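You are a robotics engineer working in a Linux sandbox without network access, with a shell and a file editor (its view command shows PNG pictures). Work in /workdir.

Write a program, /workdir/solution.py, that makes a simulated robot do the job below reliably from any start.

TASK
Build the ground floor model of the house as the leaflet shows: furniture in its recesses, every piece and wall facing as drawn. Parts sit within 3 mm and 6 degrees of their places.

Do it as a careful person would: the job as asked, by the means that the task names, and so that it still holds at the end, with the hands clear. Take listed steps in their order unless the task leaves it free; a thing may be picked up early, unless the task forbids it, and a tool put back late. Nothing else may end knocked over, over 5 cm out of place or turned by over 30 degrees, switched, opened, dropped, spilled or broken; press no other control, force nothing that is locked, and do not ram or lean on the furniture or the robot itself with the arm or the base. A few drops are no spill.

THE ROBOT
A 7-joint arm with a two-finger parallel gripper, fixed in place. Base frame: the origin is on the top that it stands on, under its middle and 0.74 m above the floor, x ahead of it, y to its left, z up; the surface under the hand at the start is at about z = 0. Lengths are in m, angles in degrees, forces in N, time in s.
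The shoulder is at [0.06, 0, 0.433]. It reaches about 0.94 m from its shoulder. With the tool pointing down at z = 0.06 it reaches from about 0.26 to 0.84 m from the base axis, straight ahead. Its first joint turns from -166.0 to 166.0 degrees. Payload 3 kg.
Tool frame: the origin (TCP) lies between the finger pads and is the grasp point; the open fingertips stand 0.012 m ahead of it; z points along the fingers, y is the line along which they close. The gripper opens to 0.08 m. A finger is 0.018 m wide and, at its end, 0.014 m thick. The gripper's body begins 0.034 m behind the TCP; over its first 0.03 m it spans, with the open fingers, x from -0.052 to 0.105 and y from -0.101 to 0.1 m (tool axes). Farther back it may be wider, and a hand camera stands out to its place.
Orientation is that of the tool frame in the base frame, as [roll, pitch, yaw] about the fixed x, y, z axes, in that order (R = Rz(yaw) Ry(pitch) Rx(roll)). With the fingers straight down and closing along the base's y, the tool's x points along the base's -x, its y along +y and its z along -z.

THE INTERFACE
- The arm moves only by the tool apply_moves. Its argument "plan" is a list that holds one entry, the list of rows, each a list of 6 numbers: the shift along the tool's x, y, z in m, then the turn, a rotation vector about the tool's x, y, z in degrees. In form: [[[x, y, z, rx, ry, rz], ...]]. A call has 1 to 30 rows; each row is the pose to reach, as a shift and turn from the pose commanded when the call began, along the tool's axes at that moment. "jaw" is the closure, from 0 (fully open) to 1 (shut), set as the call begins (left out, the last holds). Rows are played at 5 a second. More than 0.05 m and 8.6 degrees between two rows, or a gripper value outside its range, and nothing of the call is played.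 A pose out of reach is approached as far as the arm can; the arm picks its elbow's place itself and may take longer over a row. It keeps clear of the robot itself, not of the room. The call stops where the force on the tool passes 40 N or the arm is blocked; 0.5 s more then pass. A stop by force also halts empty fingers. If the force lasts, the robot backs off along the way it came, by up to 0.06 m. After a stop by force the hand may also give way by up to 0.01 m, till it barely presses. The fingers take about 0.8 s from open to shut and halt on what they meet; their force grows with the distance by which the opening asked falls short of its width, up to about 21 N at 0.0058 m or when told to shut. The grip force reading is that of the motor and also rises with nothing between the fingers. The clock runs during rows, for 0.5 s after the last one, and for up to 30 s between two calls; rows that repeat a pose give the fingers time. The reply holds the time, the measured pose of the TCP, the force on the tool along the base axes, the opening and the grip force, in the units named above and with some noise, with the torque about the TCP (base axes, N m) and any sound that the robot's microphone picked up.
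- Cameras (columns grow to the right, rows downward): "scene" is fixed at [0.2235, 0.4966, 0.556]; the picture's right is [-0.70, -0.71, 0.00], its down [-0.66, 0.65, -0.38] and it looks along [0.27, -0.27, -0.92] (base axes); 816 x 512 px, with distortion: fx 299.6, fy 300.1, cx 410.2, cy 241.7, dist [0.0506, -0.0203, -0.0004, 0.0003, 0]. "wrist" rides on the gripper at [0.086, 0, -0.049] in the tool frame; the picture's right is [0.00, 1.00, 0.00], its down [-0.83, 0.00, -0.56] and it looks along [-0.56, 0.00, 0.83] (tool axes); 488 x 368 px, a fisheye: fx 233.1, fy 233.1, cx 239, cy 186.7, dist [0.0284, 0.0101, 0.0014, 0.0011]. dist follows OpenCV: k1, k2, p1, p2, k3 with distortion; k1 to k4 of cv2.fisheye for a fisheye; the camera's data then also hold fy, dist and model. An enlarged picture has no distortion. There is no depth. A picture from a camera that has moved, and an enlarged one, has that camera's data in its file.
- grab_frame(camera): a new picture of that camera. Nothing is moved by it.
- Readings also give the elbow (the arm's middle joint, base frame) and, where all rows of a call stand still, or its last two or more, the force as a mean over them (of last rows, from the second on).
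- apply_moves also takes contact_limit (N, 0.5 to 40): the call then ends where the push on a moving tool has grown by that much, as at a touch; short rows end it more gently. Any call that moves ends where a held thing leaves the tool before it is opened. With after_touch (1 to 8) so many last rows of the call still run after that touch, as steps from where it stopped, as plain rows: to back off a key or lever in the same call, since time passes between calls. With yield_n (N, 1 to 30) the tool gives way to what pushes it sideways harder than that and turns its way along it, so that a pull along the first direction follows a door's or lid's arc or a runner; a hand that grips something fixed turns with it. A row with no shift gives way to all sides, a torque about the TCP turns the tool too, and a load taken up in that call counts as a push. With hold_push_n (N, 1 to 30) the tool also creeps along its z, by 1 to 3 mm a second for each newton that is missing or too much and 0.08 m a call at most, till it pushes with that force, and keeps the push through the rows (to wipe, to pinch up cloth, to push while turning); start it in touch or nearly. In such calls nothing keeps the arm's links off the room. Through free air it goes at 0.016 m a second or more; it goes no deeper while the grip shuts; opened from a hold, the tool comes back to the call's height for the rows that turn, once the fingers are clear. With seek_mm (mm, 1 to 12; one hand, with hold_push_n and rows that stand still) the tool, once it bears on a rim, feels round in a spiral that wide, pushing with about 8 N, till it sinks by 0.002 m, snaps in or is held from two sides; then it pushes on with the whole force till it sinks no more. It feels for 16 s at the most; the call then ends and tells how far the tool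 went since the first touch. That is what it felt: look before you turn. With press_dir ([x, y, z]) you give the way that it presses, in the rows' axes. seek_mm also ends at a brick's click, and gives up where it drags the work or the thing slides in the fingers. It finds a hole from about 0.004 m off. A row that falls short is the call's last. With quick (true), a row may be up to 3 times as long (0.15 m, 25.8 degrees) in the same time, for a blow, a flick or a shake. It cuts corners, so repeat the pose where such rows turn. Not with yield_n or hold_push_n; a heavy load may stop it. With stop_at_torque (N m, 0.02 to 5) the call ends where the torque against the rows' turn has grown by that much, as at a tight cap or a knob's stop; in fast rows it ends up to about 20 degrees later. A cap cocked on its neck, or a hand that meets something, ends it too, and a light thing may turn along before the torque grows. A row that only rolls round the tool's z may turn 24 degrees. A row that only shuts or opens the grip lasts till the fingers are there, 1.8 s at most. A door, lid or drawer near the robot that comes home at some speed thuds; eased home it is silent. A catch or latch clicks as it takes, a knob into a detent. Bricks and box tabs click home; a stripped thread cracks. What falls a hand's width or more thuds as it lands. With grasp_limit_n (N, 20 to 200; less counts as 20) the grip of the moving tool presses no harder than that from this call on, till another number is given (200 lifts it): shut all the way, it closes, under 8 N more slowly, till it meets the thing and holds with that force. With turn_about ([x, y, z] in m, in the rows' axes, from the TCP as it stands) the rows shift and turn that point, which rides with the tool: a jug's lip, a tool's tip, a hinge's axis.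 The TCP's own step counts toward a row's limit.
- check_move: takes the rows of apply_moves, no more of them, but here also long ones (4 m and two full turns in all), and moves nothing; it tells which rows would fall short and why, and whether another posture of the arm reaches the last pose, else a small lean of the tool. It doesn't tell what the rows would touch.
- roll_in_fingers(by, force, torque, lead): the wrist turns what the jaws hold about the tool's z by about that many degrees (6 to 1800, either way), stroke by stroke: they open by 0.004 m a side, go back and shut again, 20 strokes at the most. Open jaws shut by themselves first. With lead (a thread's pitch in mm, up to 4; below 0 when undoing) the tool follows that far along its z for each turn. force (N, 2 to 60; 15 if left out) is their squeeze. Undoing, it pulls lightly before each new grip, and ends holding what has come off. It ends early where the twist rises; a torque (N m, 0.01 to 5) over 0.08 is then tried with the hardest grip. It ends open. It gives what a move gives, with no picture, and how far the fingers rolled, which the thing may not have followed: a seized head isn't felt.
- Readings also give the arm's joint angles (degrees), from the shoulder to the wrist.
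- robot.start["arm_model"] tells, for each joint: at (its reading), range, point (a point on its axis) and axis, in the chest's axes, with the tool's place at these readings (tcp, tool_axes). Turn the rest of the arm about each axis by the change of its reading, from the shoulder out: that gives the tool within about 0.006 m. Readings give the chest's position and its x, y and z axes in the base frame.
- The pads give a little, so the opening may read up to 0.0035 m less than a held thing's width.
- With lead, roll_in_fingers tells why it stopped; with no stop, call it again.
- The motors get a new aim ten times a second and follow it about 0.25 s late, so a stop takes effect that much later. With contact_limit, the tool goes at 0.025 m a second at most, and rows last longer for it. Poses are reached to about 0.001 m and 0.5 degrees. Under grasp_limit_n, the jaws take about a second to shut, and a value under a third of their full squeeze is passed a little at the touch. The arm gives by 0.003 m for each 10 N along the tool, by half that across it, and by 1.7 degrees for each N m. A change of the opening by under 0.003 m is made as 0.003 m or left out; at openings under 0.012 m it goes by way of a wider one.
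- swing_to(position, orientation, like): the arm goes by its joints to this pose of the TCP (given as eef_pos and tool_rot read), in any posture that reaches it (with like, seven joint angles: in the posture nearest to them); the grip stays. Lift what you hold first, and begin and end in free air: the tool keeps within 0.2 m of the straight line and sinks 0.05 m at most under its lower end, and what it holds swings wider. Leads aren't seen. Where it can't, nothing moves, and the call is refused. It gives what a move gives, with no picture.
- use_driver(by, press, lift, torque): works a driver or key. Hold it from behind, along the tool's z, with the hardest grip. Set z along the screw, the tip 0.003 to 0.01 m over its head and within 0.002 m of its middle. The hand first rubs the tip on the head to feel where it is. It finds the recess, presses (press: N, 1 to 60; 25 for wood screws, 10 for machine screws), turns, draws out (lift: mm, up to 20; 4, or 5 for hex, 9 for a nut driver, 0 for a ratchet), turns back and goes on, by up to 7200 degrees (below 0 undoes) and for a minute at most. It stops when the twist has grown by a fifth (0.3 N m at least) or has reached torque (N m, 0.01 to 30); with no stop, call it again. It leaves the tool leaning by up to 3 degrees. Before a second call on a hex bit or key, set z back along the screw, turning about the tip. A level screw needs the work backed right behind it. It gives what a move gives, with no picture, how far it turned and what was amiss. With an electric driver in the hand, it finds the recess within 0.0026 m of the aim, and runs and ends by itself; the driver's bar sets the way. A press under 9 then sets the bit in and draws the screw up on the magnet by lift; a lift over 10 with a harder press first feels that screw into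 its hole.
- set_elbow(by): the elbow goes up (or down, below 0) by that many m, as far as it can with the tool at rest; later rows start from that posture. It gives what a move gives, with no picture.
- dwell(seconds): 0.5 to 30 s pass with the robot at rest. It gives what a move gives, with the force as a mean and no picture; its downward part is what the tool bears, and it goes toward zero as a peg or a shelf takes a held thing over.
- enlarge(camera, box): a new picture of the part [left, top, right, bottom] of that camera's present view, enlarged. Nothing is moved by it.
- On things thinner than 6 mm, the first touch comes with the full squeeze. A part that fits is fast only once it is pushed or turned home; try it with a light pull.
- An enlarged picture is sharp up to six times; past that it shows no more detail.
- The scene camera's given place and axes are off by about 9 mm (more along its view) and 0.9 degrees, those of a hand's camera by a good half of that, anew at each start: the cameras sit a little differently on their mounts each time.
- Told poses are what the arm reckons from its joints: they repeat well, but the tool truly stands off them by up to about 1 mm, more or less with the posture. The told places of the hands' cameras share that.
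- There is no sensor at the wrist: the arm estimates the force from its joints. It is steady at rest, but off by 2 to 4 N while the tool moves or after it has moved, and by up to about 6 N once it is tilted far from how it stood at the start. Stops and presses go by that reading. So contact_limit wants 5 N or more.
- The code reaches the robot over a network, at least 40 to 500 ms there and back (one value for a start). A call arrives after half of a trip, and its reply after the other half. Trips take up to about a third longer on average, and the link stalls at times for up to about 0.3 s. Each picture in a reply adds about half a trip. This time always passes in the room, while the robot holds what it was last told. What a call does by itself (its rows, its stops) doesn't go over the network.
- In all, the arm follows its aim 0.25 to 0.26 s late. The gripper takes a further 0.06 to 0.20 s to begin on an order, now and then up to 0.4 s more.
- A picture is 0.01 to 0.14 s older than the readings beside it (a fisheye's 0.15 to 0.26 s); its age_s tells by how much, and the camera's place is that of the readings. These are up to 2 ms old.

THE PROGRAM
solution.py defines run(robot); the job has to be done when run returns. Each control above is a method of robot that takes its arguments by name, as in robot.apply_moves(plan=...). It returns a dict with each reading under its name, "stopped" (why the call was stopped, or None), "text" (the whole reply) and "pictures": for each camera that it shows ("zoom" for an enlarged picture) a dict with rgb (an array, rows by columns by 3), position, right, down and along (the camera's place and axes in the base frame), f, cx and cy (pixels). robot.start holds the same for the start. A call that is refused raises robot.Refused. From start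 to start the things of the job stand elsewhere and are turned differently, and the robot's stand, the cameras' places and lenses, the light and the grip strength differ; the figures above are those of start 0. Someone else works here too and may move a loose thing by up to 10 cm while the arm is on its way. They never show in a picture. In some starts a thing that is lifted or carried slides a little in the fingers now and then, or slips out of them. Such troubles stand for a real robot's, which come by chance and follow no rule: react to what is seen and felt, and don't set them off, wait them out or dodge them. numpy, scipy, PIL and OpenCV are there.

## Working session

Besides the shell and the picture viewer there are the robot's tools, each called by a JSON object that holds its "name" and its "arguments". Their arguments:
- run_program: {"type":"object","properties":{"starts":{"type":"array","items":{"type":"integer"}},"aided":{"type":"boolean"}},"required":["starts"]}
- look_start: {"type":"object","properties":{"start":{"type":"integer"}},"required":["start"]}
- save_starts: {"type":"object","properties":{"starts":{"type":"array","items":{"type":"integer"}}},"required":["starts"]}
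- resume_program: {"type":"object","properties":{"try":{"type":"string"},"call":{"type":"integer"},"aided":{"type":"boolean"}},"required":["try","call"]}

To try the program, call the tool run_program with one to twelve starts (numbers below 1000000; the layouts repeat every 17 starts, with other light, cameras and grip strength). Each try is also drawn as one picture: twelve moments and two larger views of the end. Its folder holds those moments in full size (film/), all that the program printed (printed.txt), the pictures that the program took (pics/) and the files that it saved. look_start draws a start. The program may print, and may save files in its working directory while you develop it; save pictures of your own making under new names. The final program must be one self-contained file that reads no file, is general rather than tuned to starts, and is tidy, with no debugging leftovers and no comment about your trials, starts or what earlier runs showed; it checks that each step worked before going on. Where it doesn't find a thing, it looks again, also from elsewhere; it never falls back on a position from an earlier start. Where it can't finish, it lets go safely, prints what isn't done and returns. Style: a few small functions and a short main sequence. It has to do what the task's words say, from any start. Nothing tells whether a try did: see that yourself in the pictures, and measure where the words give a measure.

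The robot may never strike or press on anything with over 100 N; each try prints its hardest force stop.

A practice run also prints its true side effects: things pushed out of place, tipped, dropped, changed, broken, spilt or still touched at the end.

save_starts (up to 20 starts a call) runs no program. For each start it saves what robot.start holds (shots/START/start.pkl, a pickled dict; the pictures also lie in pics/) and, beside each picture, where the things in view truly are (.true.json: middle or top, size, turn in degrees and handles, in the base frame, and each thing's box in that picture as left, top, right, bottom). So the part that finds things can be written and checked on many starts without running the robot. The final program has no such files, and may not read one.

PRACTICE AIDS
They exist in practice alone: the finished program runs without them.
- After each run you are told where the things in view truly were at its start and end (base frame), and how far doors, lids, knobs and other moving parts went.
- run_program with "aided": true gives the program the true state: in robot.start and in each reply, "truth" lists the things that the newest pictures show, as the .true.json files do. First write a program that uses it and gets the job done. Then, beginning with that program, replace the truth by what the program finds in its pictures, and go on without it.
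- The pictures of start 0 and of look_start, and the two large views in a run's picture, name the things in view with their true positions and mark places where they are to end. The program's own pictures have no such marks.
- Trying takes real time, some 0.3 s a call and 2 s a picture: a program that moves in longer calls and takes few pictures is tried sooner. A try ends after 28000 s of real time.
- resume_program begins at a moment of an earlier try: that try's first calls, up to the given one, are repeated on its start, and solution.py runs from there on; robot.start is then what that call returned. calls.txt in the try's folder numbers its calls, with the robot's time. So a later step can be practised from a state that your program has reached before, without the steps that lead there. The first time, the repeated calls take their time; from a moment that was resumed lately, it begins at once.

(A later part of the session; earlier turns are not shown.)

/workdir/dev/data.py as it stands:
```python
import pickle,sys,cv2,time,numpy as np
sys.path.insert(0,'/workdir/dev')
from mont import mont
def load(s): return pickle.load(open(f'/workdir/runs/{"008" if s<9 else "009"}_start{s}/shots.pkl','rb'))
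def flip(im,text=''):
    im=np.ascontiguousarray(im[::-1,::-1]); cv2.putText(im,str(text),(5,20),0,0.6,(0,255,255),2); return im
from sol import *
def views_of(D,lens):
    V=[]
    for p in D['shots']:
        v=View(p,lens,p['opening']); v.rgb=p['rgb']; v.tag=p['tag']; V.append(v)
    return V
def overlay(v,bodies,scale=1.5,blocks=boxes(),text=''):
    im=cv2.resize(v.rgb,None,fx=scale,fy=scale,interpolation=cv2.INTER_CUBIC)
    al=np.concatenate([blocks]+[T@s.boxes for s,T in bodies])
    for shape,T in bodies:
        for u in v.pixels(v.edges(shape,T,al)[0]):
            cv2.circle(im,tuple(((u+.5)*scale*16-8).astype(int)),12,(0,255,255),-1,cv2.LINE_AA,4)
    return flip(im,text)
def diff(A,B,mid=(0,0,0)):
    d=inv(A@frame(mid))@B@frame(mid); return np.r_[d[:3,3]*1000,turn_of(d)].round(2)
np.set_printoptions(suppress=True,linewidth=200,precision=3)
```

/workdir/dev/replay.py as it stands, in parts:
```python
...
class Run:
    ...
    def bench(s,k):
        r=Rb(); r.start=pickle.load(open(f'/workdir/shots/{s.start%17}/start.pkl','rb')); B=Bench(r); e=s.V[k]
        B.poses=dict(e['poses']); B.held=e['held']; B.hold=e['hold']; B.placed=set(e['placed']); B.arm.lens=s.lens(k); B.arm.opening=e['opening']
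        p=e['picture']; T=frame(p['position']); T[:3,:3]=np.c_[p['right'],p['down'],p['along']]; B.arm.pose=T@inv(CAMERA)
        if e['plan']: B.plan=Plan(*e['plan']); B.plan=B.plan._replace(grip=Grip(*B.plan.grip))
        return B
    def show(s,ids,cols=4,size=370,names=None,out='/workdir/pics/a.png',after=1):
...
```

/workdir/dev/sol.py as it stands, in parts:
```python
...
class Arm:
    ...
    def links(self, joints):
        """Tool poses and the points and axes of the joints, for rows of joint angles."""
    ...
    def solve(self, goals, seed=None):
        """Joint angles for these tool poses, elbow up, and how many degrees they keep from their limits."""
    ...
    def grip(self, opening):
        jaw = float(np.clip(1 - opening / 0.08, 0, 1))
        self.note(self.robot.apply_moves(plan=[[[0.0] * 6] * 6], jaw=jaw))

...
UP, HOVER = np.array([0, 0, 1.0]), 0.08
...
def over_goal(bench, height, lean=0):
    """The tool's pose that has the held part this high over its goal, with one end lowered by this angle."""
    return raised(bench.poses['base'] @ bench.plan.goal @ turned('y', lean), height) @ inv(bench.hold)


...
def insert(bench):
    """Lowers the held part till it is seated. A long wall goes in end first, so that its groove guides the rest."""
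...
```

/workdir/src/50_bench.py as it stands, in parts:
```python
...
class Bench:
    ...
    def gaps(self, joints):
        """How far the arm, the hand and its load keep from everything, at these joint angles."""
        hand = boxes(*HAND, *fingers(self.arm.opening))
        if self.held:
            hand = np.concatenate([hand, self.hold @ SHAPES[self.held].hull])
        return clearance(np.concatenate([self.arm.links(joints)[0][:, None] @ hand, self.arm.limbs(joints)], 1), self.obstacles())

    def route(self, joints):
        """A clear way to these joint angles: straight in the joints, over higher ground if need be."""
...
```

```bash
cd /workdir; for d in runs/015*; do echo $d; tail -1 $d/log.txt; done; cut -c1-170 runs/015_start10/log.txt
```

```text
runs/015_start10
real 393 cpu 82
runs/015_start3
real 824 cpu 97
  large base (array([454.4, 331.8,  -0.6]), np.float64(-178.8))
  large leaflet (array([496.7, 477.3,   2. ]), np.float64(5.9))
  large rack (array([142.9, 291. ,  -1.1]), np.float64(-0.1))
  large rack (array([740.5, 307.7,  -2.7]), np.float64(0.8))
  mount [-8.5  2.7 -0.3 -0.  -0.9 -0.1] cast [4.65 0.31 0.4 ] base [ 465.6  318.3    0.1   -0.    -0.1 -179. ]
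  large leaflet (array([510.3, 466.8,   3.7]), np.float64(5.9))
  large rack (array([126.4, 290.1,   1. ]), np.float64(-0.3))
  large rack (array([753. , 296.8,   1.5]), np.float64(0.3))
  recognise table [12, 13] 0.41 0.02 [231.3 244.9  23.8] yaw -35.9 tilt 0.5
  recognise staircase [14, 15] 0.45 0.35 [782.8 152.9  32.3] yaw 158.4 tilt 13.6
  recognise sofa [16, 17] 0.38 0.25 [717.9 127.   17.6] yaw 85.4 tilt 0.7
  recognise kitchen [18, 19] 0.40 0.33 [316.7 121.1  17.4] yaw -103.1 tilt 0.8
  recognise cabinet [20, 21] 0.48 0.27 [727.2 253.3  38.2] yaw -143.6 tilt 0.4
>> sofa call 80 real 182
  plan sofa final c4.0 tilt 1 0 w48.0 o55.0 a212 [ 0.  0. 25.] in [ 0.  0. 50.] up [ 0.  0. 50.] 2s
    #81 apply_moves {'jaw': 0.1875} F [0.8, 0.8, -0.3] w65.0  
    fit take sofa v [22] q 0.71 [-0.2  0.1  0.4 -0.9 -0.8 -0.2]
    fit take sofa v [22, 16, 17] q 0.60 [-0.  -0.1 -0.1 -0.2 -0.7 -0.1]
    #86 apply_moves {'contact_limit': 8} F [0.8, -0.6, 0.0] w65.0  
    #87 apply_moves {'jaw': 1.0} F [0.9, -0.6, 0.2] w47.7  
    fit sight sofa v [23] q 0.77 [-0.3 -0.2 -0.1 -0.5  0.   0. ]
    fit sight base v [23] q 0.69 [-0.4  0.3  0.  -0.   0.  -0.1]
    #93 apply_moves {'contact_limit': 7} F [-0.1, -0.7, -0.1] w47.7 [-0.6  0.   9.5  0.   0.  -0.2] 
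    fit sight sofa v [24] q 0.78 [-0.   0.8  0.5  1.2  0.   0. ]
    fit sight base v [24] q 0.59 [ 0.1  0.2  0.1 -0.  -0.  -0. ]
    #95 apply_moves {'contact_limit': 7} F [0.0, 0.1, 0.6] w47.7 [ 0.2  0.2  7.8 -0.  -0.1  0.2] 
    steer [ 0.1  0.2  0.3 -0.  -0.1  0.2]
    #97 apply_moves {'contact_limit': 6} F [-0.4, -0.5, 2.2] w47.7 [-0.1  0.3  1.7  0.1 -0.2  0.2] 
    #98 apply_moves {'jaw': 0.3125} F [-0.3, -0.7, 1.5] w54.7  
    fit is_seated base v [25] q 0.60 [-0.2  0.   0.2 -0.  -0.   0. ]
    fit is_seated sofa v [25] q 0.64 [ 0.  -0.7 -0.5 -0.3 -0.  -0.2]
  seated True
== sofa None cpu 2
>> table call 100 real 215
  plan table final c6.4 tilt 0 0 w30.0 o37.0 a108 [ 9.  0. 30.] in [ 0. -0. 50.] up [ 0.  0. 50.] 2s
    #101 apply_moves {'jaw': 0.4125} F [-0.3, -0.2, -0.4] w46.7  
    fit take table v [26] q 0.72 [ 0.2 -0.1 -0.2  0.1 -0.3  0.1]
    fit take table v [26, 12, 13] q 0.70 [ 0.1 -0.1 -0.  -0.   0.   0. ]
    #104 apply_moves {'contact_limit': 8} F [1.6, 0.9, 1.4] w46.7  
    #105 apply_moves {'jaw': 1.0} F [1.4, 0.8, 1.5] w28.8  
  !! put there is no way to its place
    fit sight table v [27] q 0.63 [ 0.4  0.3 -0.9 -0.1 -1.6 -0.1]
    fit sight base v [27] q 0.77 [-0.  -0.8  0.  -0.  -0.  -0. ]
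    #111 apply_moves {'contact_limit': 7} F [0.4, 0.5, 1.7] w28.8 [-0.2  0.4  8.5 -0.1  0.2  0.4] 
    fit sight table v [28] q 0.64 [ 0.5  0.1  0.3 -0.1 -0.2 -0.1]
    fit sight base v [28] q 0.72 [ 0.   0.2  0.   0.  -0.   0.1]
    #113 apply_moves {'contact_limit': 7} F [1.0, 0.9, 1.0] w28.8 [-0.3 -0.3  8.  -0.1 -0.   0.1] 
    steer [ 0.1  0.1  0.1 -0.1 -0.   0.1]
    #118 apply_moves {'contact_limit': 6} F [1.9, -0.2, 1.0] w28.8 [ 0.3 -0.1  1.5 -0.1 -0.   0.1] 
    #119 apply_moves {'jaw': 0.5375000000000001} F [2.0, -0.4, 0.8] w36.8  
    fit is_seated base v [29] q 0.68 [-0.1 -0.2  0.1  0.  -0.  -0. ]
    fit is_seated table v [29] q 0.69 [ 0.6  0.1 -0.5  0.5 -0.1 -0.3]
  seated True
== table None cpu 3
>> cabinet call 121 real 247
  plan cabinet final c2.0 tilt 0 0 w12.8 o19.8 a320 [ 0.  0. 50.] in [-0. -0. 50.] up [ 0.  0. 50.] 1s
    #122 apply_moves {'jaw': 0.6275} F [0.9, 0.1, -0.8] w29.8  
    fit take cabinet v [30] q 0.82 [ 0.1 -0.  -0.4 -0.3  0.   0.8]
    fit take cabinet v [30, 20, 21] q 0.69 [ 0.1  0.  -0.3 -0.2 -0.5  0.5]
    #128 apply_moves {'contact_limit': 8} F [1.5, -0.2, -0.2] w29.8  
    #129 apply_moves {'jaw': 1.0} F [1.6, -0.2, -0.1] w12.5  
    fit sight cabinet v [31] q 0.77 [-0.4  0.2 -0.3 -0.1 -0.   0. ]
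    fit sight base v [31] q 0.72 [ 0.2  0.1  0.  -0.   0.   0. ]
    #133 apply_moves {'contact_limit': 7} F [1.0, -0.3, 0.5] w12.5 [-0.6  0.3  9.5  0.2  0.1  0.1] 
    fit sight cabinet v [32] q 0.73 [ 0.  -0.  -0.1 -0.  -0.3  0.1]
    fit sight base v [32] q 0.68 [-0.4  0.   0.1 -0.   0.   0.1]
    #135 apply_moves {'contact_limit': 7} F [0.9, 0.4, 0.0] w12.5 [ 0.4 -0.4  7.6 -0.4 -0.2  0. ] 
    steer [-0.2 -0.4  0.5 -0.4 -0.2  0. ]
    #140 apply_moves {'contact_limit': 6} F [0.9, -0.9, 1.2] w12.5 [-0.6 -0.6  0.1 -0.4 -0.2  0. ] 
    #141 apply_moves {'jaw': 0.7525} F [1.2, -0.8, 0.8] w19.5  
    fit is_seated base v [33] q 0.67 [ 0.4  0.1 -0.1 -0.  -0.  -0.1]
    fit is_seated cabinet v [33] q 0.78 [1.  0.1 1.  0.1 0.5 0.7]
  seated True
== cabinet None cpu 2
>> kitchen call 143 real 280
  plan kitchen final c2.9 tilt 1 0 w20.0 o27.0 a359 [ 0.  0. 25.] in [ 1. -0. 50.] up [ 0.  0. 50.] 2s
    #144 apply_moves {'jaw': 0.5375000000000001} F [0.6, -0.4, -0.7] w36.5  
    fit take kitchen v [34] q 0.77 [ 0.2  0.5 -0.8  0.6  0.  -0.1]
    fit take kitchen v [34, 18, 19] q 0.64 [ 0.   0.1  0.1  0.  -0.   0.1]
    #148 apply_moves {'contact_limit': 8} F [0.6, 0.5, 0.5] w36.5  
    #149 apply_moves {'jaw': 1.0} F [0.5, 0.6, 0.9] w19.5  
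    fit sight kitchen v [35] q 0.72 [ 0.3  0.4 -0.8  0.   0.   0.1]
    fit sight base v [35] q 0.78 [ 0.9  0.3 -0.   0.  -0.  -0. ]
    #154 apply_moves {'contact_limit': 7} F [0.0, -0.5, -0.7] w19.5 [-0.4  0.5  9.   0.3  0.1  0.2] 
    fit sight kitchen v [36] q 0.71 [ 0.3  0.1  0.2  0.2 -0.1  0.1]
    fit sight base v [36] q 0.70 [-0.4  0.2 -0.   0.  -0.   0. ]
    #156 apply_moves {'contact_limit': 7} F [1.4, 0.1, -0.9] w19.5 [ 0.1  0.3  8.9  0.2  0.1 -0.2] 
    steer [ 0.2  0.1 -0.6  0.2  0.1 -0.2]
    #160 apply_moves {'contact_limit': 6} F [0.0, -1.5, 3.8] w19.5 [-0.  -0.3  0.8 -0.  -0.2 -0.2] 
    #161 apply_moves {'jaw': 0.6625000000000001} F [0.7, -0.2, 1.3] w27.5  
    fit is_seated base v [37] q 0.71 [ 0.1  0.  -0.1 -0.  -0.  -0.1]
    fit is_seated kitchen v [37] q 0.75 [ 0.2  0.6 -0.5 -0.1 -0.4 -0.4]
  seated True
== kitchen None cpu 2
>> staircase call 163 real 311
  plan staircase final c3.6 tilt 14 0 w26.0 o33.0 a328 [ 0.  0. 23.] in [ -4. -11.  49.] up [ 0.  0. 50.] 2s
    #164 apply_moves {'jaw': 0.4625} F [0.2, 0.5, -0.1] w43.5  
    fit take staircase v [38] q 0.73 [-0.4  0.4  0.4 -0.2  0.1 -0.1]
    fit take staircase v [38, 14, 15] q 0.59 [-0.1  0.  -0.1 -0.1  0.   0.2]
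    #168 apply_moves {'contact_limit': 8} F [1.6, -0.1, 0.9] w43.5  
    #169 apply_moves {'jaw': 1.0} F [0.9, -0.2, 0.8] w25.6  
    fit sight staircase v [39] q 0.76 [-0.3  0.8 -0.1  0.8 -0.   0. ]
    fit sight base v [39] q 0.69 [ 0.2 -0.1 -0.  -0.   0.  -0.3]
    #175 apply_moves {'contact_limit': 7} F [0.5, 0.7, 0.0] w25.6 [-0.1  0.1  9.3 -0.  -0.   0.3] 
    fit sight staircase v [40] q 0.75 [ 0.  -0.   0.1  0.1 -0.   0. ]
    fit sight base v [40] q 0.65 [-0.1  0.3 -0.   0.   0.   0. ]
    #177 apply_moves {'contact_limit': 7} F [1.1, 0.9, 0.6] w25.6 [ 0.1  0.2  7.7  0.1 -0.  -0.2] 
    steer [-0.1  0.1  0.7  0.1 -0.  -0.2]
    #179 apply_moves {'contact_limit': 6} F [0.5, 0.6, 0.8] w25.6 [-0.1  0.2  0.6  0.1 -0.  -0.2] 
    #180 apply_moves {'jaw': 0.5874999999999999} F [0.6, 0.6, 0.4] w32.6  
    fit is_seated base v [41] q 0.60 [-0.3 -0.2  0.2 -0.  -0.   0.1]
    fit is_seated staircase v [41] q 0.61 [ 0.1 -0.1  0.8 -0.4 -0.2 -0. ]
  seated True
== staircase None cpu 3
>> lounge wall call 182 real 345
  recognise lounge wall [42, 43] 0.41 0.40 [127.3 395.3  38.2] yaw 180.0 tilt 178.5
  recognise lounge wall [42, 43, 44] 0.38 0.35 [126.4 395.1  39.9] yaw -0.0 tilt 0.7
  recognise lounge wall [42, 43, 44, 45] 0.36 0.32 [126.3 395.   39.8] yaw -0.1 tilt 0.4
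  plan lounge wall final c4.5 tilt 0 0 w6.0 o13.0 a359 [-27.   0.  56.] in [ 0. -0. 50.] up [ 0.  0. 50.] 5s
    #199 apply_moves {'jaw': 0.7125} F [1.2, -0.2, 0.0] w22.7  
    fit take lounge wall v [46] q 0.76 [ 0.4 -0.6 -0.4 -0.1 -0.6 -0.1]
    fit take lounge wall v [46, 42, 43, 44, 45] q 0.75 [-0.   0.1 -0.   0.1 -0.   0. ]
    #206 apply_moves {'contact_limit': 8} F [1.5, 0.1, 0.2] w22.7  
    #207 apply_moves {'jaw': 1.0} F [0.8, -0.6, -0.1] w5.8  
  !! put there is no way to its place
  !! put there is no way to its place
  !! put there is no way to its place
  !! put there is no way to its place
  !! put there is no way to its place
  !! put there is no way to its place
  !! install the lounge wall could not be put in
real 393 cpu 82
```

```bash
cd /workdir && cut -c1-190 runs/015_start3/log.txt | sed -n '/>> lounge/,$p' | head -90
```

```text
>> lounge wall call 204 real 396
  recognise lounge wall [44, 45] 0.37 0.32 [829.6 258.7  39.5] yaw -125.9 tilt 0.3
  plan lounge wall final c8.9 tilt 8 8 w6.0 o13.0 a292 [42.  0. 56.] in [-4. -5. 50.] up [ 0.  0. 50.] 4s
    #212 apply_moves {'jaw': 0.7125} F [0.2, -0.4, -1.2] w22.8  
    fit take lounge wall v [46] q 0.80 [ 1.2  0.3  0.5  0.1 -0.1 -0.1]
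    fit take lounge wall v [46, 44, 45] q 0.74 [ 0.  -0.  -0.1 -0.1 -0.1 -0.1]
    #216 apply_moves {'contact_limit': 8} F [-0.5, 0.2, 0.6] w22.8  
    #217 apply_moves {'jaw': 1.0} F [-0.8, -0.3, 1.5] w5.8  
    fit sight lounge wall v [47] q 0.77 [-0.2  0.2  0.4 -0.1  0.1 -0.1]
    fit sight base v [47] q 0.70 [ 0.   0.1 -0.   0.  -0.  -0.1]
    #222 apply_moves {'contact_limit': 7} F [0.5, -0.4, -1.3] w5.8 [ 1.4  0.  14.8  0.1  1.3 -0.1] 
    fit sight lounge wall v [48] q 0.81 [ 0.3  0.2  0.5  0.1  0.  -0. ]
    fit sight base v [48] q 0.63 [ 0.1 -0.2  0.  -0.   0.   0.1]
    #224 apply_moves {'contact_limit': 7} F [1.4, 0.5, -0.4] w5.8 [-0.6 -0.5 14.  -0.3  1.6  0.3] 
    steer [-0.3 -0.1  0.2 -0.3  0.1  0.3]
    #226 apply_moves {'contact_limit': 6} F [-0.8, -1.8, -1.9] w5.8 [-0.3 -0.3  3.2 -0.2  1.4 -0. ] 
    #228 apply_moves {'contact_limit': 7} F [0.3, -1.3, -1.7] w5.8 [ 0.1 -0.3 14.6  0.   1.  -0.1] 
    fit sight lounge wall v [49] q 0.80 [ 0.3  0.1  0.3  0.1 -0.   0. ]
    fit sight base v [49] q 0.65 [-0.2 -0.2  0.  -0.   0.  -0. ]
    #230 apply_moves {'contact_limit': 7} F [1.1, -0.7, -1.7] w5.8 [ 0.2 -0.5 14.3 -0.2  1.7  0.1] 
    steer [ 0.1  0.1  0.5 -0.2  0.2  0.1]
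    #232 apply_moves {'contact_limit': 6} F [-0.6, -0.2, -0.9] w5.8 [ 0.6 -0.1  3.4 -0.2  1.6 -0. ] 
    #234 apply_moves {'contact_limit': 7} F [0.3, -0.5, -2.0] w5.8 [-0.  -0.3 15.5 -0.2  1.6  0.1] 
    fit sight lounge wall v [50] q 0.80 [ 0.2  0.   0.2  0.  -0.1 -0. ]
    fit sight base v [50] q 0.65 [-0.   0.2  0.  -0.   0.  -0. ]
    #236 apply_moves {'contact_limit': 7} F [-0.8, 0.7, -2.0] w5.8 [ 0.4 -0.4 13.4 -0.1  1.5 -0. ] 
    steer [-0.2 -0.4  0.  -0.1 -0.  -0. ]
    #241 apply_moves {'contact_limit': 6} F [0.6, 0.4, -0.1] w5.8 [-0.1 -0.2  2.7  0.2  1.3 -0.1] 
    #242 apply_moves {'jaw': 0.8375} F [0.5, 0.3, 0.2] w12.8  
    fit is_seated base v [51] q 0.65 [-0.1  0.2  0.1 -0.   0.  -0.1]
    fit is_seated lounge wall v [51] q 0.79 [ 0.9 -0.1 -0.6 -0.3 -0.4  0. ]
  seated False
  recognise lounge wall [52, 53] 0.35 0.31 [467.6 134.2  42. ] yaw 48.5 tilt 0.7
  recognise lounge wall [52, 53, 54] 0.36 0.31 [467.4 134.   42.3] yaw 48.5 tilt 0.2
    fit is_seated base v [52, 53, 54] q 0.70 [ 0.2 -0.1 -0.4 -0.   0.  -0.1]
    fit is_seated lounge wall v [52, 53, 54] q 0.74 [ 0. -0. -0. -0. -0.  0.]
  seated True
== lounge wall None cpu 11
>> spine wall call 254 real 495
  recognise spine wall [55, 56] 0.30 0.29 [789.2 288.2  38.7] yaw -125.9 tilt 0.3
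  recognise spine wall [55, 56, 57] 0.36 0.30 [789.3 288.1  39.5] yaw -126.0 tilt 0.5
  plan spine wall final c10.9 tilt 15 15 w6.0 o13.0 a212 [39.  0. 56.] in [ -8. -10.  48.] up [ 0.  0. 50.] 5s
    #271 apply_moves {'jaw': 0.7125} F [0.3, 0.4, -0.9] w22.8  
    fit take spine wall v [58] q 0.81 [ 0.6 -0.6  1.7 -0.7  0.9  0. ]
    fit take spine wall v [58, 55, 56, 57] q 0.76 [ 0.  -0.4 -0.  -0.4  0.  -0. ]
    #274 apply_moves {'contact_limit': 8} F [0.8, 0.1, 0.0] w22.8  
    #275 apply_moves {'jaw': 1.0} F [-0.9, 1.1, -0.4] w5.8  
    fit sight spine wall v [59] q 0.69 [-0.1  0.   1.1 -0.   0.4  0.1]
    fit sight base v [59] q 0.66 [ 0.1 -0.   0.  -0.  -0.   0.1]
    #280 apply_moves {'contact_limit': 7} F [2.1, -0.3, -2.0] w5.8 [-0.   0.1 15.3 -0.2  1.5  0.1] 
    fit sight spine wall v [60] q 0.80 [ 0.2  0.1  0.8 -0.   0.2 -0.1]
    fit sight base v [60] q 0.72 [-0.3 -0.1 -0.   0.   0.  -0. ]
    #282 apply_moves {'contact_limit': 7} F [0.2, -0.3, -1.5] w5.8 [-0.3 -0.6 14.1  0.1  1.4 -0. ] 
    steer [ 0.   0.4 -0.   0.1 -0.1 -0. ]
    #287 apply_moves {'contact_limit': 6} F [0.3, -1.1, 0.8] w5.8 [ 0.4  0.1  4.5  0.3  1.5 -0.1] 
    #289 apply_moves {'contact_limit': 7} F [-0.6, -0.3, -0.4] w5.8 [ 0.4 -0.1 14.7  0.3  1.5  0.4] 
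    fit sight spine wall v [61] q 0.81 [-0.1  0.1  0.6  0.   0.3 -0. ]
    fit sight base v [61] q 0.71 [ 0.1 -0.  -0.   0.   0.  -0. ]
    #291 apply_moves {'contact_limit': 7} F [0.8, -0.3, -0.3] w5.8 [-0.4  0.6 13.8  0.1  1.3 -0.1] 
    steer [ 0.2 -0.   0.1  0.1 -0.2  0. ]
    #295 apply_moves {'contact_limit': 6} F [-0.1, 1.2, 1.2] w5.8 [-0.2 -0.   5.2 -0.3  1.3 -0.1] 
    #297 apply_moves {'contact_limit': 7} F [1.8, 0.1, -2.2] w5.8 [ 0.4 -0.1 15.  -0.   1.4 -0. ] 
    fit sight spine wall v [62] q 0.81 [-0.3  0.   0.5  0.   0.5 -0. ]
    fit sight base v [62] q 0.73 [ 0.  -0.1 -0.   0.   0.  -0. ]
    #299 apply_moves {'contact_limit': 7} F [0.8, -0.1, -1.4] w5.8 [ 0.   1.1 13.9  0.3  1.6 -0.1] 
    steer [-0.2  0.3  0.   0.3  0.1 -0.1]
    #302 apply_moves {'contact_limit': 6} F [2.4, 0.1, 0.0] w5.8 [ 0.7  0.7  5.2  0.1  1.6 -0. ] 
    #304 apply_moves {'contact_limit': 7} F [-0.3, 1.6, -0.8] w5.8 [-0.2  0.  14.3 -0.1  1.7 -0. ] 
    fit sight spine wall v [63] q 0.81 [-0.3 -0.   0.3 -0.   0.3 -0. ]
    fit sight base v [63] q 0.72 [-0.1  0.2 -0.   0.   0.   0. ]
    #306 apply_moves {'contact_limit': 7} F [1.4, -0.2, -0.5] w5.8 [-0.3  0.8 14.3  0.1  1.2 -0.2] 
    steer [ 0.7 -0.3 -0.1  0.1 -0.3 -0.2]
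    #311 apply_moves {'contact_limit': 6} F [0.2, 0.7, 1.9] w5.8 [ 0.8 -0.1  5.2  0.   1.1 -0. ] 
    #313 apply_moves {'contact_limit': 7} F [0.9, 0.2, -1.0] w5.8 [ 0.3 -0.  15.   0.   1.1 -0. ] 
    fit sight spine wall v [64] q 0.81 [-0.4 -0.   0.3  0.   0.8  0. ]
    fit sight base v [64] q 0.71 [ 0.2 -0.3 -0.   0.   0.   0. ]
    #315 apply_moves {'contact_limit': 7} F [1.0, 0.2, -1.0] w5.8 [-0.4  0.  15.  -0.   2.  -0. ] 
    steer [ 0.2 -0.1  0.1 -0.2  0.1 -0.1]
    #318 apply_moves {'contact_limit': 6} F [0.5, -1.9, -1.1] w5.8 [ 1.   0.5  4.3 -0.2  0.9 -0.1] 
  !! put it does not go in
    fit sight spine wall v [65] q 0.70 [-0.8 -0.1  0.5  0.   0.9  0. ]
    fit sight base v [65] q 0.66 [-0.   0.4  0.  -0.  -0.  -0.1]
    #323 apply_moves {'contact_limit': 7} F [-0.1, 0.0, -1.6] w5.8 [ 0.2 -0.9 15.8 -0.3  1.4  0.2] 
    fit sight spine wall v [66] q 0.84 [-0.5  0.1  0.6 -0.   0.4 -0. ]
    fit sight base v [66] q 0.70 [ 0.1 -0.2 -0.   0.   0.   0. ]
    #325 apply_moves {'contact_limit': 7} F [0.8, -0.1, -1.9] w5.8 [-0.   0.7 13.5  0.2  1.5  0.1] 
    steer [-0.1 -0.3  0.3  0.2 -0.   0.1]
    #327 apply_moves {'contact_limit': 6} F [-0.3, -0.1, -0.1] w5.8 [ 0.4 -0.1  5.3  0.1  1.5  0.1] 
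    #329 apply_moves {'contact_limit': 7} F [0.2, 0.9, -1.2] w5.8 [ 0.   0.2 15.1  0.1  1.4  0.1] 
    fit sight spine wall v [67] q 0.83 [-0.5  0.1  0.5  0.   0.5 -0. ]
```

```bash
cd /workdir && python3 - <<'E'
import sys; sys.path.insert(0,'dev')
from replay import *
R=Run('015_start3')
for e in R.L['events']:
    if e[0] in (226,287): print(e[3][:420])
R.show([58,59,60,61,47,48],cols=3,size=490)
E
```

```text
time: 660.2
eef_pos: [0.4959, 0.1664, 0.0673]
tool_rot: [179.8, 8.6, 48.7]
force: [-0.8, -1.8, -1.9]
ft_torque: [0.25, -0.13, -0.14]
grip_width: 0.0058
finger_force: 25.5
joint angles: [-25.6, 47.6, 40.2, 127.9, -64.1, 39.0, -162.8]
elbow: [0.3319, -0.0711, 0.6]
joints allow a turn about the tool's z of: [360.0, -50.0]
chest position: [-0.0002, -0.0, 0.4331]
chest axes: [[1.0, 0.0, 0.0], [0.0, 1.0, 0.0], [0.0, 0.0, 1
time: 830.6
eef_pos: [0.5559, 0.1073, 0.0683]
tool_rot: [-179.6, 16.1, 48.7]
force: [0.3, -1.1, 0.8]
ft_torque: [0.27, 0.12, 0.0]
grip_width: 0.0058
finger_force: 24.7
joint angles: [2.6, 40.4, 10.0, 119.9, -27.4, 36.7, -193.2]
elbow: [0.3261, 0.027, 0.621]
joints allow a turn about the tool's z of: [360.0, -30.0]
chest position: [-0.0002, -0.0, 0.4331]
chest axes: [[1.0, 0.0, 0.0], [0.0, 1.0, 0.0], [0.0, 0.0, 1.0]]
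```

View /workdir/pics/a.png

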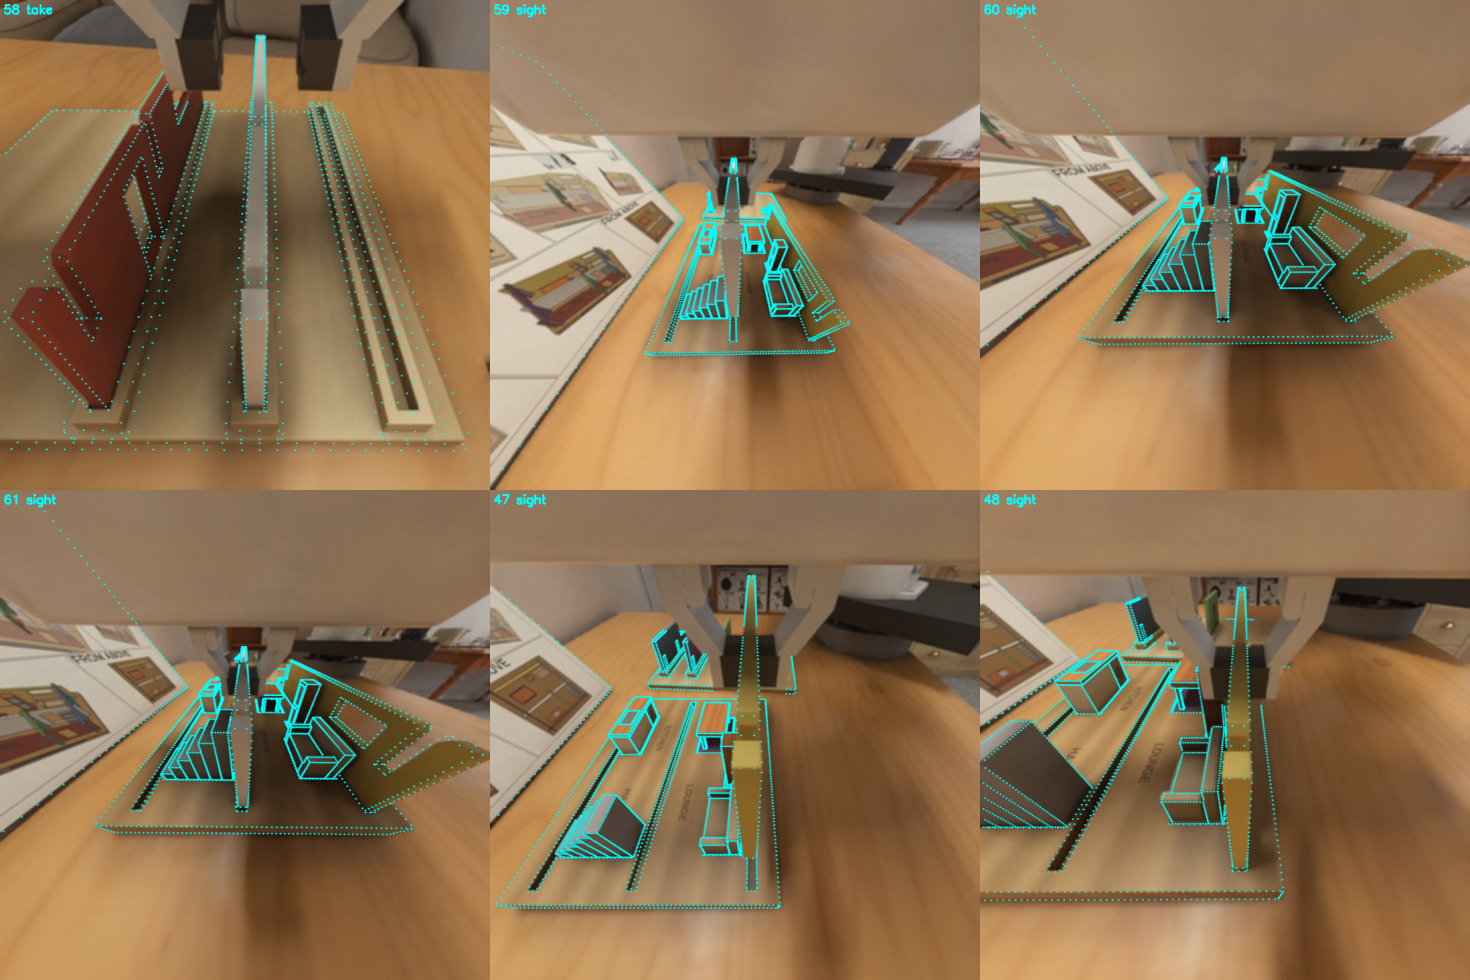

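```bash
cd /workdir && python3 - <<'E'
import sys; sys.path.insert(0,'dev')
from replay import *
R=Run('015_start3')
for e in R.L['events']:
    t=e[3]
    if e[2].get('contact_limit')==6: print(e[0],t[t.find('chest axes')+65:].replace('\n',' '), '|', re.findall('force: .*',t)[:2], re.findall('ft_torque: .*',t))
E
cut -c1-190 runs/015_start3/log.txt | grep "sight spine" | tr -s ' ' | cut -d' ' -f 6- | tr '\n' ';'
```

```text
97 topped in row 5: the force on the tool changed by as much as was asked; the commanded pose now lies on the row's line, as far along as the tool got | ['force: [-0.2, 1.3, 2.7]', 'force: 24.8'] ['ft_torque: [-0.18, -0.04, -0.03]']
121 topped in row 6: the force on the tool changed by as much as was asked; the commanded pose now lies on the row's line, as far along as the tool got | ['force: [-0.1, -0.8, 1.4]', 'force: 25.0'] ['ft_torque: [0.13, -0.11, -0.28]']
140 topped in row 3: the force on the tool changed by as much as was asked; the commanded pose now lies on the row's line, as far along as the tool got | ['force: [-1.8, -0.2, 0.1]', 'force: 24.9'] ['ft_torque: [0.08, -0.41, -0.28]']
147 topped in row 5: the force on the tool changed by as much as was asked; the commanded pose now lies on the row's line, as far along as the tool got | ['force: [-0.1, 1.5, -0.5]', 'force: 25.1'] ['ft_torque: [-0.01, -0.06, -0.11]']
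155 topped in row 9: the force on the tool changed by as much as was asked; the commanded pose now lies on the row's line, as far along as the tool got | ['force: [-1.0, -0.6, 2.0]', 'force: [-1.47, -0.9, 4.89]'] ['ft_torque: [0.13, -0.21, -0.12]']
179 topped in row 6: the force on the tool changed by as much as was asked; the commanded pose now lies on the row's line, as far along as the tool got | ['force: [-0.8, 0.2, -0.6]', 'force: 25.5'] ['ft_torque: [0.14, -0.1, 0.09]']
201 topped in row 7: the force on the tool changed by as much as was asked; the commanded pose now lies on the row's line, as far along as the tool got | ['force: [-0.2, 0.0, -0.3]', 'force: 25.2'] ['ft_torque: [-0.15, -0.15, 0.02]']
226 topped in row 8: the force on the tool changed by as much as was asked; the commanded pose now lies on the row's line, as far along as the tool got | ['force: [-0.8, -1.8, -1.9]', 'force: 25.5'] ['ft_torque: [0.25, -0.13, -0.14]']
232 topped in row 8: the force on the tool changed by as much as was asked; the commanded pose now lies on the row's line, as far along as the tool got | ['force: [-0.6, -0.2, -0.9]', 'force: 25.0'] ['ft_torque: [-0.06, -0.11, -0.11]']
241 topped in row 9: the force on the tool changed by as much as was asked; the commanded pose now lies on the row's line, as far along as the tool got | ['force: [0.6, 0.4, -0.1]', 'force: 24.9'] ['ft_torque: [0.1, -0.07, 0.02]']
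287 topped in row 8: the force on the tool changed by as much as was asked; the commanded pose now lies on the row's line, as far along as the tool got | ['force: [0.3, -1.1, 0.8]', 'force: 24.7'] ['ft_torque: [0.27, 0.12, 0.0]']
295 topped in row 8: the force on the tool changed by as much as was asked; the commanded pose now lies on the row's line, as far along as the tool got | ['force: [-0.1, 1.2, 1.2]', 'force: 24.8'] ['ft_torque: [-0.11, 0.16, -0.04]']
302 topped in row 8: the force on the tool changed by as much as was asked; the commanded pose now lies on the row's line, as far along as the tool got | ['force: [2.4, 0.1, 0.0]', 'force: 25.4'] ['ft_torque: [0.14, 0.2, -0.02]']
311 topped in row 7: the force on the tool changed by as much as was asked; the commanded pose now lies on the row's line, as far along as the tool got | ['force: [0.2, 0.7, 1.9]', 'force: 25.0'] ['ft_torque: [-0.03, -0.03, 0.11]']
318 topped in row 9: the force on the tool changed by as much as was asked; the commanded pose now lies on the row's line, as far along as the tool got | ['force: [0.5, -1.9, -1.1]', 'force: 24.9'] ['ft_torque: [0.2, -0.01, -0.12]']
327 topped in row 8: the force on the tool changed by as much as was asked; the commanded pose now lies on the row's line, as far along as the tool got | ['force: [-0.3, -0.1, -0.1]', 'force: 25.5'] ['ft_torque: [0.24, -0.03, -0.13]']
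333 topped in row 8: the force on the tool changed by as much as was asked; the commanded pose now lies on the row's line, as far along as the tool got | ['force: [1.4, -0.2, -0.7]', 'force: 25.1'] ['ft_torque: [-0.05, 0.28, 0.1]']
342 topped in row 8: the force on the tool changed by as much as was asked; the commanded pose now lies on the row's line, as far along as the tool got | ['force: [0.0, 1.8, -0.7]', 'force: 25.1'] ['ft_torque: [0.07, -0.13, 0.08]']
350 topped in row 7: the force on the tool changed by as much as was asked; the commanded pose now lies on the row's line, as far along as the tool got | ['force: [2.0, -1.1, -0.5]', 'force: 24.7'] ['ft_torque: [0.24, 0.2, -0.17]']
357 topped in row 7: the force on the tool changed by as much as was asked; the commanded pose now lies on the row's line, as far along as the tool got | ['force: [-0.8, -0.5, -0.3]', 'force: 25.2'] ['ft_torque: [0.02, -0.12, 0.03]']
367 topped in row 8: the force on the tool changed by as much as was asked; the commanded pose now lies on the row's line, as far along as the tool got | ['force: [0.3, 0.7, 0.0]', 'force: 24.7'] ['ft_torque: [0.2, -0.16, 0.12]']
376 topped in row 7: the force on the tool changed by as much as was asked; the commanded pose now lies on the row's line, as far along as the tool got | ['force: [0.6, 0.6, -0.5]', 'force: 25.1'] ['ft_torque: [0.02, 0.09, -0.04]']
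384 topped in row 7: the force on the tool changed by as much as was asked; the commanded pose now lies on the row's line, as far along as the tool got | ['force: [0.2, 1.3, 1.1]', 'force: 25.4'] ['ft_torque: [-0.06, -0.03, 0.07]']
393 topped in row 7: the force on the tool changed by as much as was asked; the commanded pose now lies on the row's line, as far along as the tool got | ['force: [0.1, 0.0, 1.6]', 'force: 24.8'] ['ft_torque: [0.25, -0.01, -0.03]']
402 topped in row 7: the force on the tool changed by as much as was asked; the commanded pose now lies on the row's line, as far along as the tool got | ['force: [-0.9, -0.3, 0.3]', 'force: 25.0'] ['ft_torque: [0.31, -0.17, 0.07]']
413 topped in row 8: the force on the tool changed by as much as was asked; the commanded pose now lies on the row's line, as far along as the tool got | ['force: [0.6, 0.4, 0.1]', 'force: 25.3'] ['ft_torque: [-0.01, -0.1, 0.09]']
422 topped in row 7: the force on the tool changed by as much as was asked; the commanded pose now lies on the row's line, as far along as the tool got | ['force: [0.6, 0.5, 0.8]', 'force: 24.7'] ['ft_torque: [0.04, 0.15, 0.07]']
428 topped in row 7: the force on the tool changed by as much as was asked; the commanded pose now lies on the row's line, as far along as the tool got | ['force: [-0.2, 1.5, 0.9]', 'force: 24.7'] ['ft_torque: [-0.12, 0.09, 0.12]']
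435 topped in row 7: the force on the tool changed by as much as was asked; the commanded pose now lies on the row's line, as far along as the tool got | ['force: [0.8, 0.7, 0.1]', 'force: 25.1'] ['ft_torque: [-0.1, 0.03, -0.13]']
441 topped in row 8: the force on the tool changed by as much as was asked; the commanded pose now lies on the row's line, as far along as the tool got | ['force: [0.3, 0.4, -0.3]', 'force: 24.9'] ['ft_torque: [0.08, 0.04, 0.0]']
v [59] q 0.69 [-0.1 0. 1.1 -0. 0.4 0.1];v [60] q 0.80 [ 0.2 0.1 0.8 -0. 0.2 -0.1];v [61] q 0.81 [-0.1 0.1 0.6 0. 0.3 -0. ];v [62] q 0.81 [-0.3 0. 0.5 0. 0.5 -0. ];v [63] q 0.81 [-0.3 -0. 0.3 -0. 0.3 -0. ];v [64] q 0.81 [-0.4 -0. 0.3 0. 0.8 0. ];v [65] q 0.70 [-0.8 -0.1 0.5 0. 0.9 0. ];v [66] q 0.84 [-0.5 0.1 0.6 -0. 0.4 -0. ];v [67] q 0.83 [-0.5 0.1 0.5 0. 0.5 -0. ];v [68] q 0.84 [-0.6 0. 0.4 0. 0.6 -0. ];v [69] q 0.82 [-0.7 0. 0.5 0. 0.8 0. ];v [70] q 0.85 [-0.3 0. 0.3 -0. 0.2 -0. ];v [71] q 0.81 [-0.4 -0.1 0.3 -0.1 0.3 0. ];v [72] q 0.84 [-0.1 0. 0. 0. 0. 0. ];v [73] q 0.84 [-0.3 -0. 0.2 -0. 0.4 0. ];v [74] q 0.84 [-0.2 0. 0.2 -0. 0.2 -0. ];v [75] q 0.85 [-0.3 -0. 0.2 0. 0.3 0. ];v [76] q 0.83 [-0.2 -0. 0.2 -0. 0.2 -0. ];v [77] q 0.83 [-0.1 0. 0.1 0. 0. -0. ];v [78] q 0.84 [-0. -0. 0.1 0. 0. 0. ];v [79] q 0.84 [-0.4 0. 0.2 0. 0.5 -0. ];v [80] q 0.82 [-0.4 0.1 0.1 0. 0.3 -0. ];v [81] q 0.83 [-0.4 -0. 0.1 0. 0.3 0. ];v [82] q 0.83 [-0.3 0. 0.2 0. 0.3 -0. ];
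```

```bash
cd /workdir && cat > /tmp/d1.py <<'E'
import sys; sys.path.insert(0,'/workdir/dev')
from replay import *
R=Run('015_start10')
for k,name,call in ((46,'lounge wall',208),(26,'table',106)):
    B=R.bench(k); B.held=name; B.hold=inv(B.plan.grip.pose)
    e=[e for e in R.L['events'] if e[0]==call][0]
    B.arm.joints=np.array(eval(re.findall('joint angles: (.*)',e[3])[0])); B.arm.opening=B.plan.grip.width
    G=over_goal(B,HOVER); j,sp=B.arm.solve(G[None]); print(B.arm.joints,j,sp,B.gaps(np.array([B.arm.joints,j[0]])))
    g=B.gaps
    def gg(J):
        r=g(J)
        if len(J)>2: print((r*1e3).round().astype(int)[:40], (B.arm.links(J)[0][:,2,3]*1e3).round()[:8])
        return r
    B.gaps=gg; s=B.arm.solve
    def ss(*a):
        r=s(*a); print('spare',r[1]); return r
    B.arm.solve=ss
    print(B.route(j[0]) is not None)
E
python3 /tmp/d1.py
```

```text
[ 84.4  22.    0.3 153.5   2.2   4.2  82.5] [[  29.152   23.836   -0.     136.773   -0.008   19.37  -151.647]] [37.227] [0.03 0.02]
spare [20.501 37.227]
[ 30  30  30  30  27  24  21  17  14  11   7   3   0  -3  -6 -10 -10 -12 -14 -16 -17 -18 -19 -19 -20 -20 -20 -20 -20 -20 -19 -19 -18 -18 -17 -17 -17 -17 -14 -10] [112. 113. 113. 114. 114. 114. 115. 115.]
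spare [17.691 36.482]
[ 30  30  30  30  30  30  30  30  30  30  30  30  30  30  25  20  16  12   8   4   1  -2  -5  -8 -10 -12 -14 -15 -16 -17 -18 -18 -17 -17 -16 -15 -13 -11  -9  -6] [127. 141. 156. 170. 170. 170. 170. 170.]
spare [16.82  35.783]
[30 30 30 30 30 30 30 30 30 30 30 30 30 30 30 30 30 30 30 30 30 30 30 30 30 30 29 26 24 22 20 19 18 17 16 16 16 17 18 19] [128. 145. 161. 177. 193. 209. 225. 240.]
spare [35.149 36.435]
[ 30  30  30  30  30  30  22  13  15  18  19  16  10   6   2  -1  -5  -8 -11 -14 -17 -20 -22 -24 -26 -28 -29 -30 -31 -31 -31 -31 -31 -30 -29 -28 -26 -24 -22 -19] [124. 138. 153. 168. 185. 202. 221. 240.]
spare [34.94  39.471]
[30 30 30 30 30 30 30 28 23 18 15 13 15 18 19 20 20 22 23 25 27 30 30 30 30 27 25 23 21 19 18 17 16 16 16 16 16 17 18 19] [126. 141. 158. 175. 193. 212. 232. 252.]
spare [34.843 45.175]
[30 30 30 30 30 30 30 29 23 18 14 11 10 10 11 13 15 18 19 20 20 22 23 25 27 30 30 30 30 30 30 30 30 30 30 30 30 30 30 30] [126. 140. 156. 172. 189. 207. 226. 246.]
False
[ 56.   24.3  -9.4 165.9 -25.2 -10.4 -71.8] [[  31.638   32.025    0.002  126.28     0.005   21.676 -149.233]] [47.72] [0.014 0.03 ]
spare [ 7.508 47.72 ]
[13 13 14  9  6 15 25 30 30 19 13 14 16 18 20 22 25 28 30 30 30 30 30 30 30] [89. 89. 89. 88. 87. 86. 86. 86.]
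spare [ 1.229 46.064]
[12 11 15 22 16 10  4 -2 -8  3 14 24 30 30 30 30 30 30 30 30 30 30 30 30 30 30 30 30] [ 98. 108. 117. 126. 136. 145. 153. 162.]
spare [ 0.051 45.398]
[ 11  11  23  19  13   6   0  -6 -11 -16 -21 -26 -31 -18  -7   5  16  26  30  30  30  30  30  30  30  30  30  30  30  30  30  30  30  30  30  30] [101. 113. 126. 138. 150. 162. 174. 186.]
spare [17.752 36.437]
[ 5  6 17 29 30 30 30 30 30 30 30 30 30 30 30 30 30 30 30 30 30 30 30 30 30 30 30 30 30 30 30 30 30 30 30 30] [ 98. 109. 120. 133. 146. 160. 175. 190.]
spare [21.409 39.474]
[ 6  6 17 28 30 30 30 30 30 30 30 30 30 30 30 30 30 30 30 30 30 30 30 30 30 30 30 30 30 30 30 30 30 30 30 30 30 30 30 30] [ 98. 109. 120. 132. 145. 159. 173. 188.]
spare [27.976 45.177]
[ 5  6 17 29 30 30 30 30 30 30 30 30 30 30 30 30 30 30 30 30 30 30 30 30 30 30 30 30 30 30 30 30 30 30 30 30 30 30 30 30] [ 98. 109. 121. 133. 147. 162. 177. 193.]
False
```

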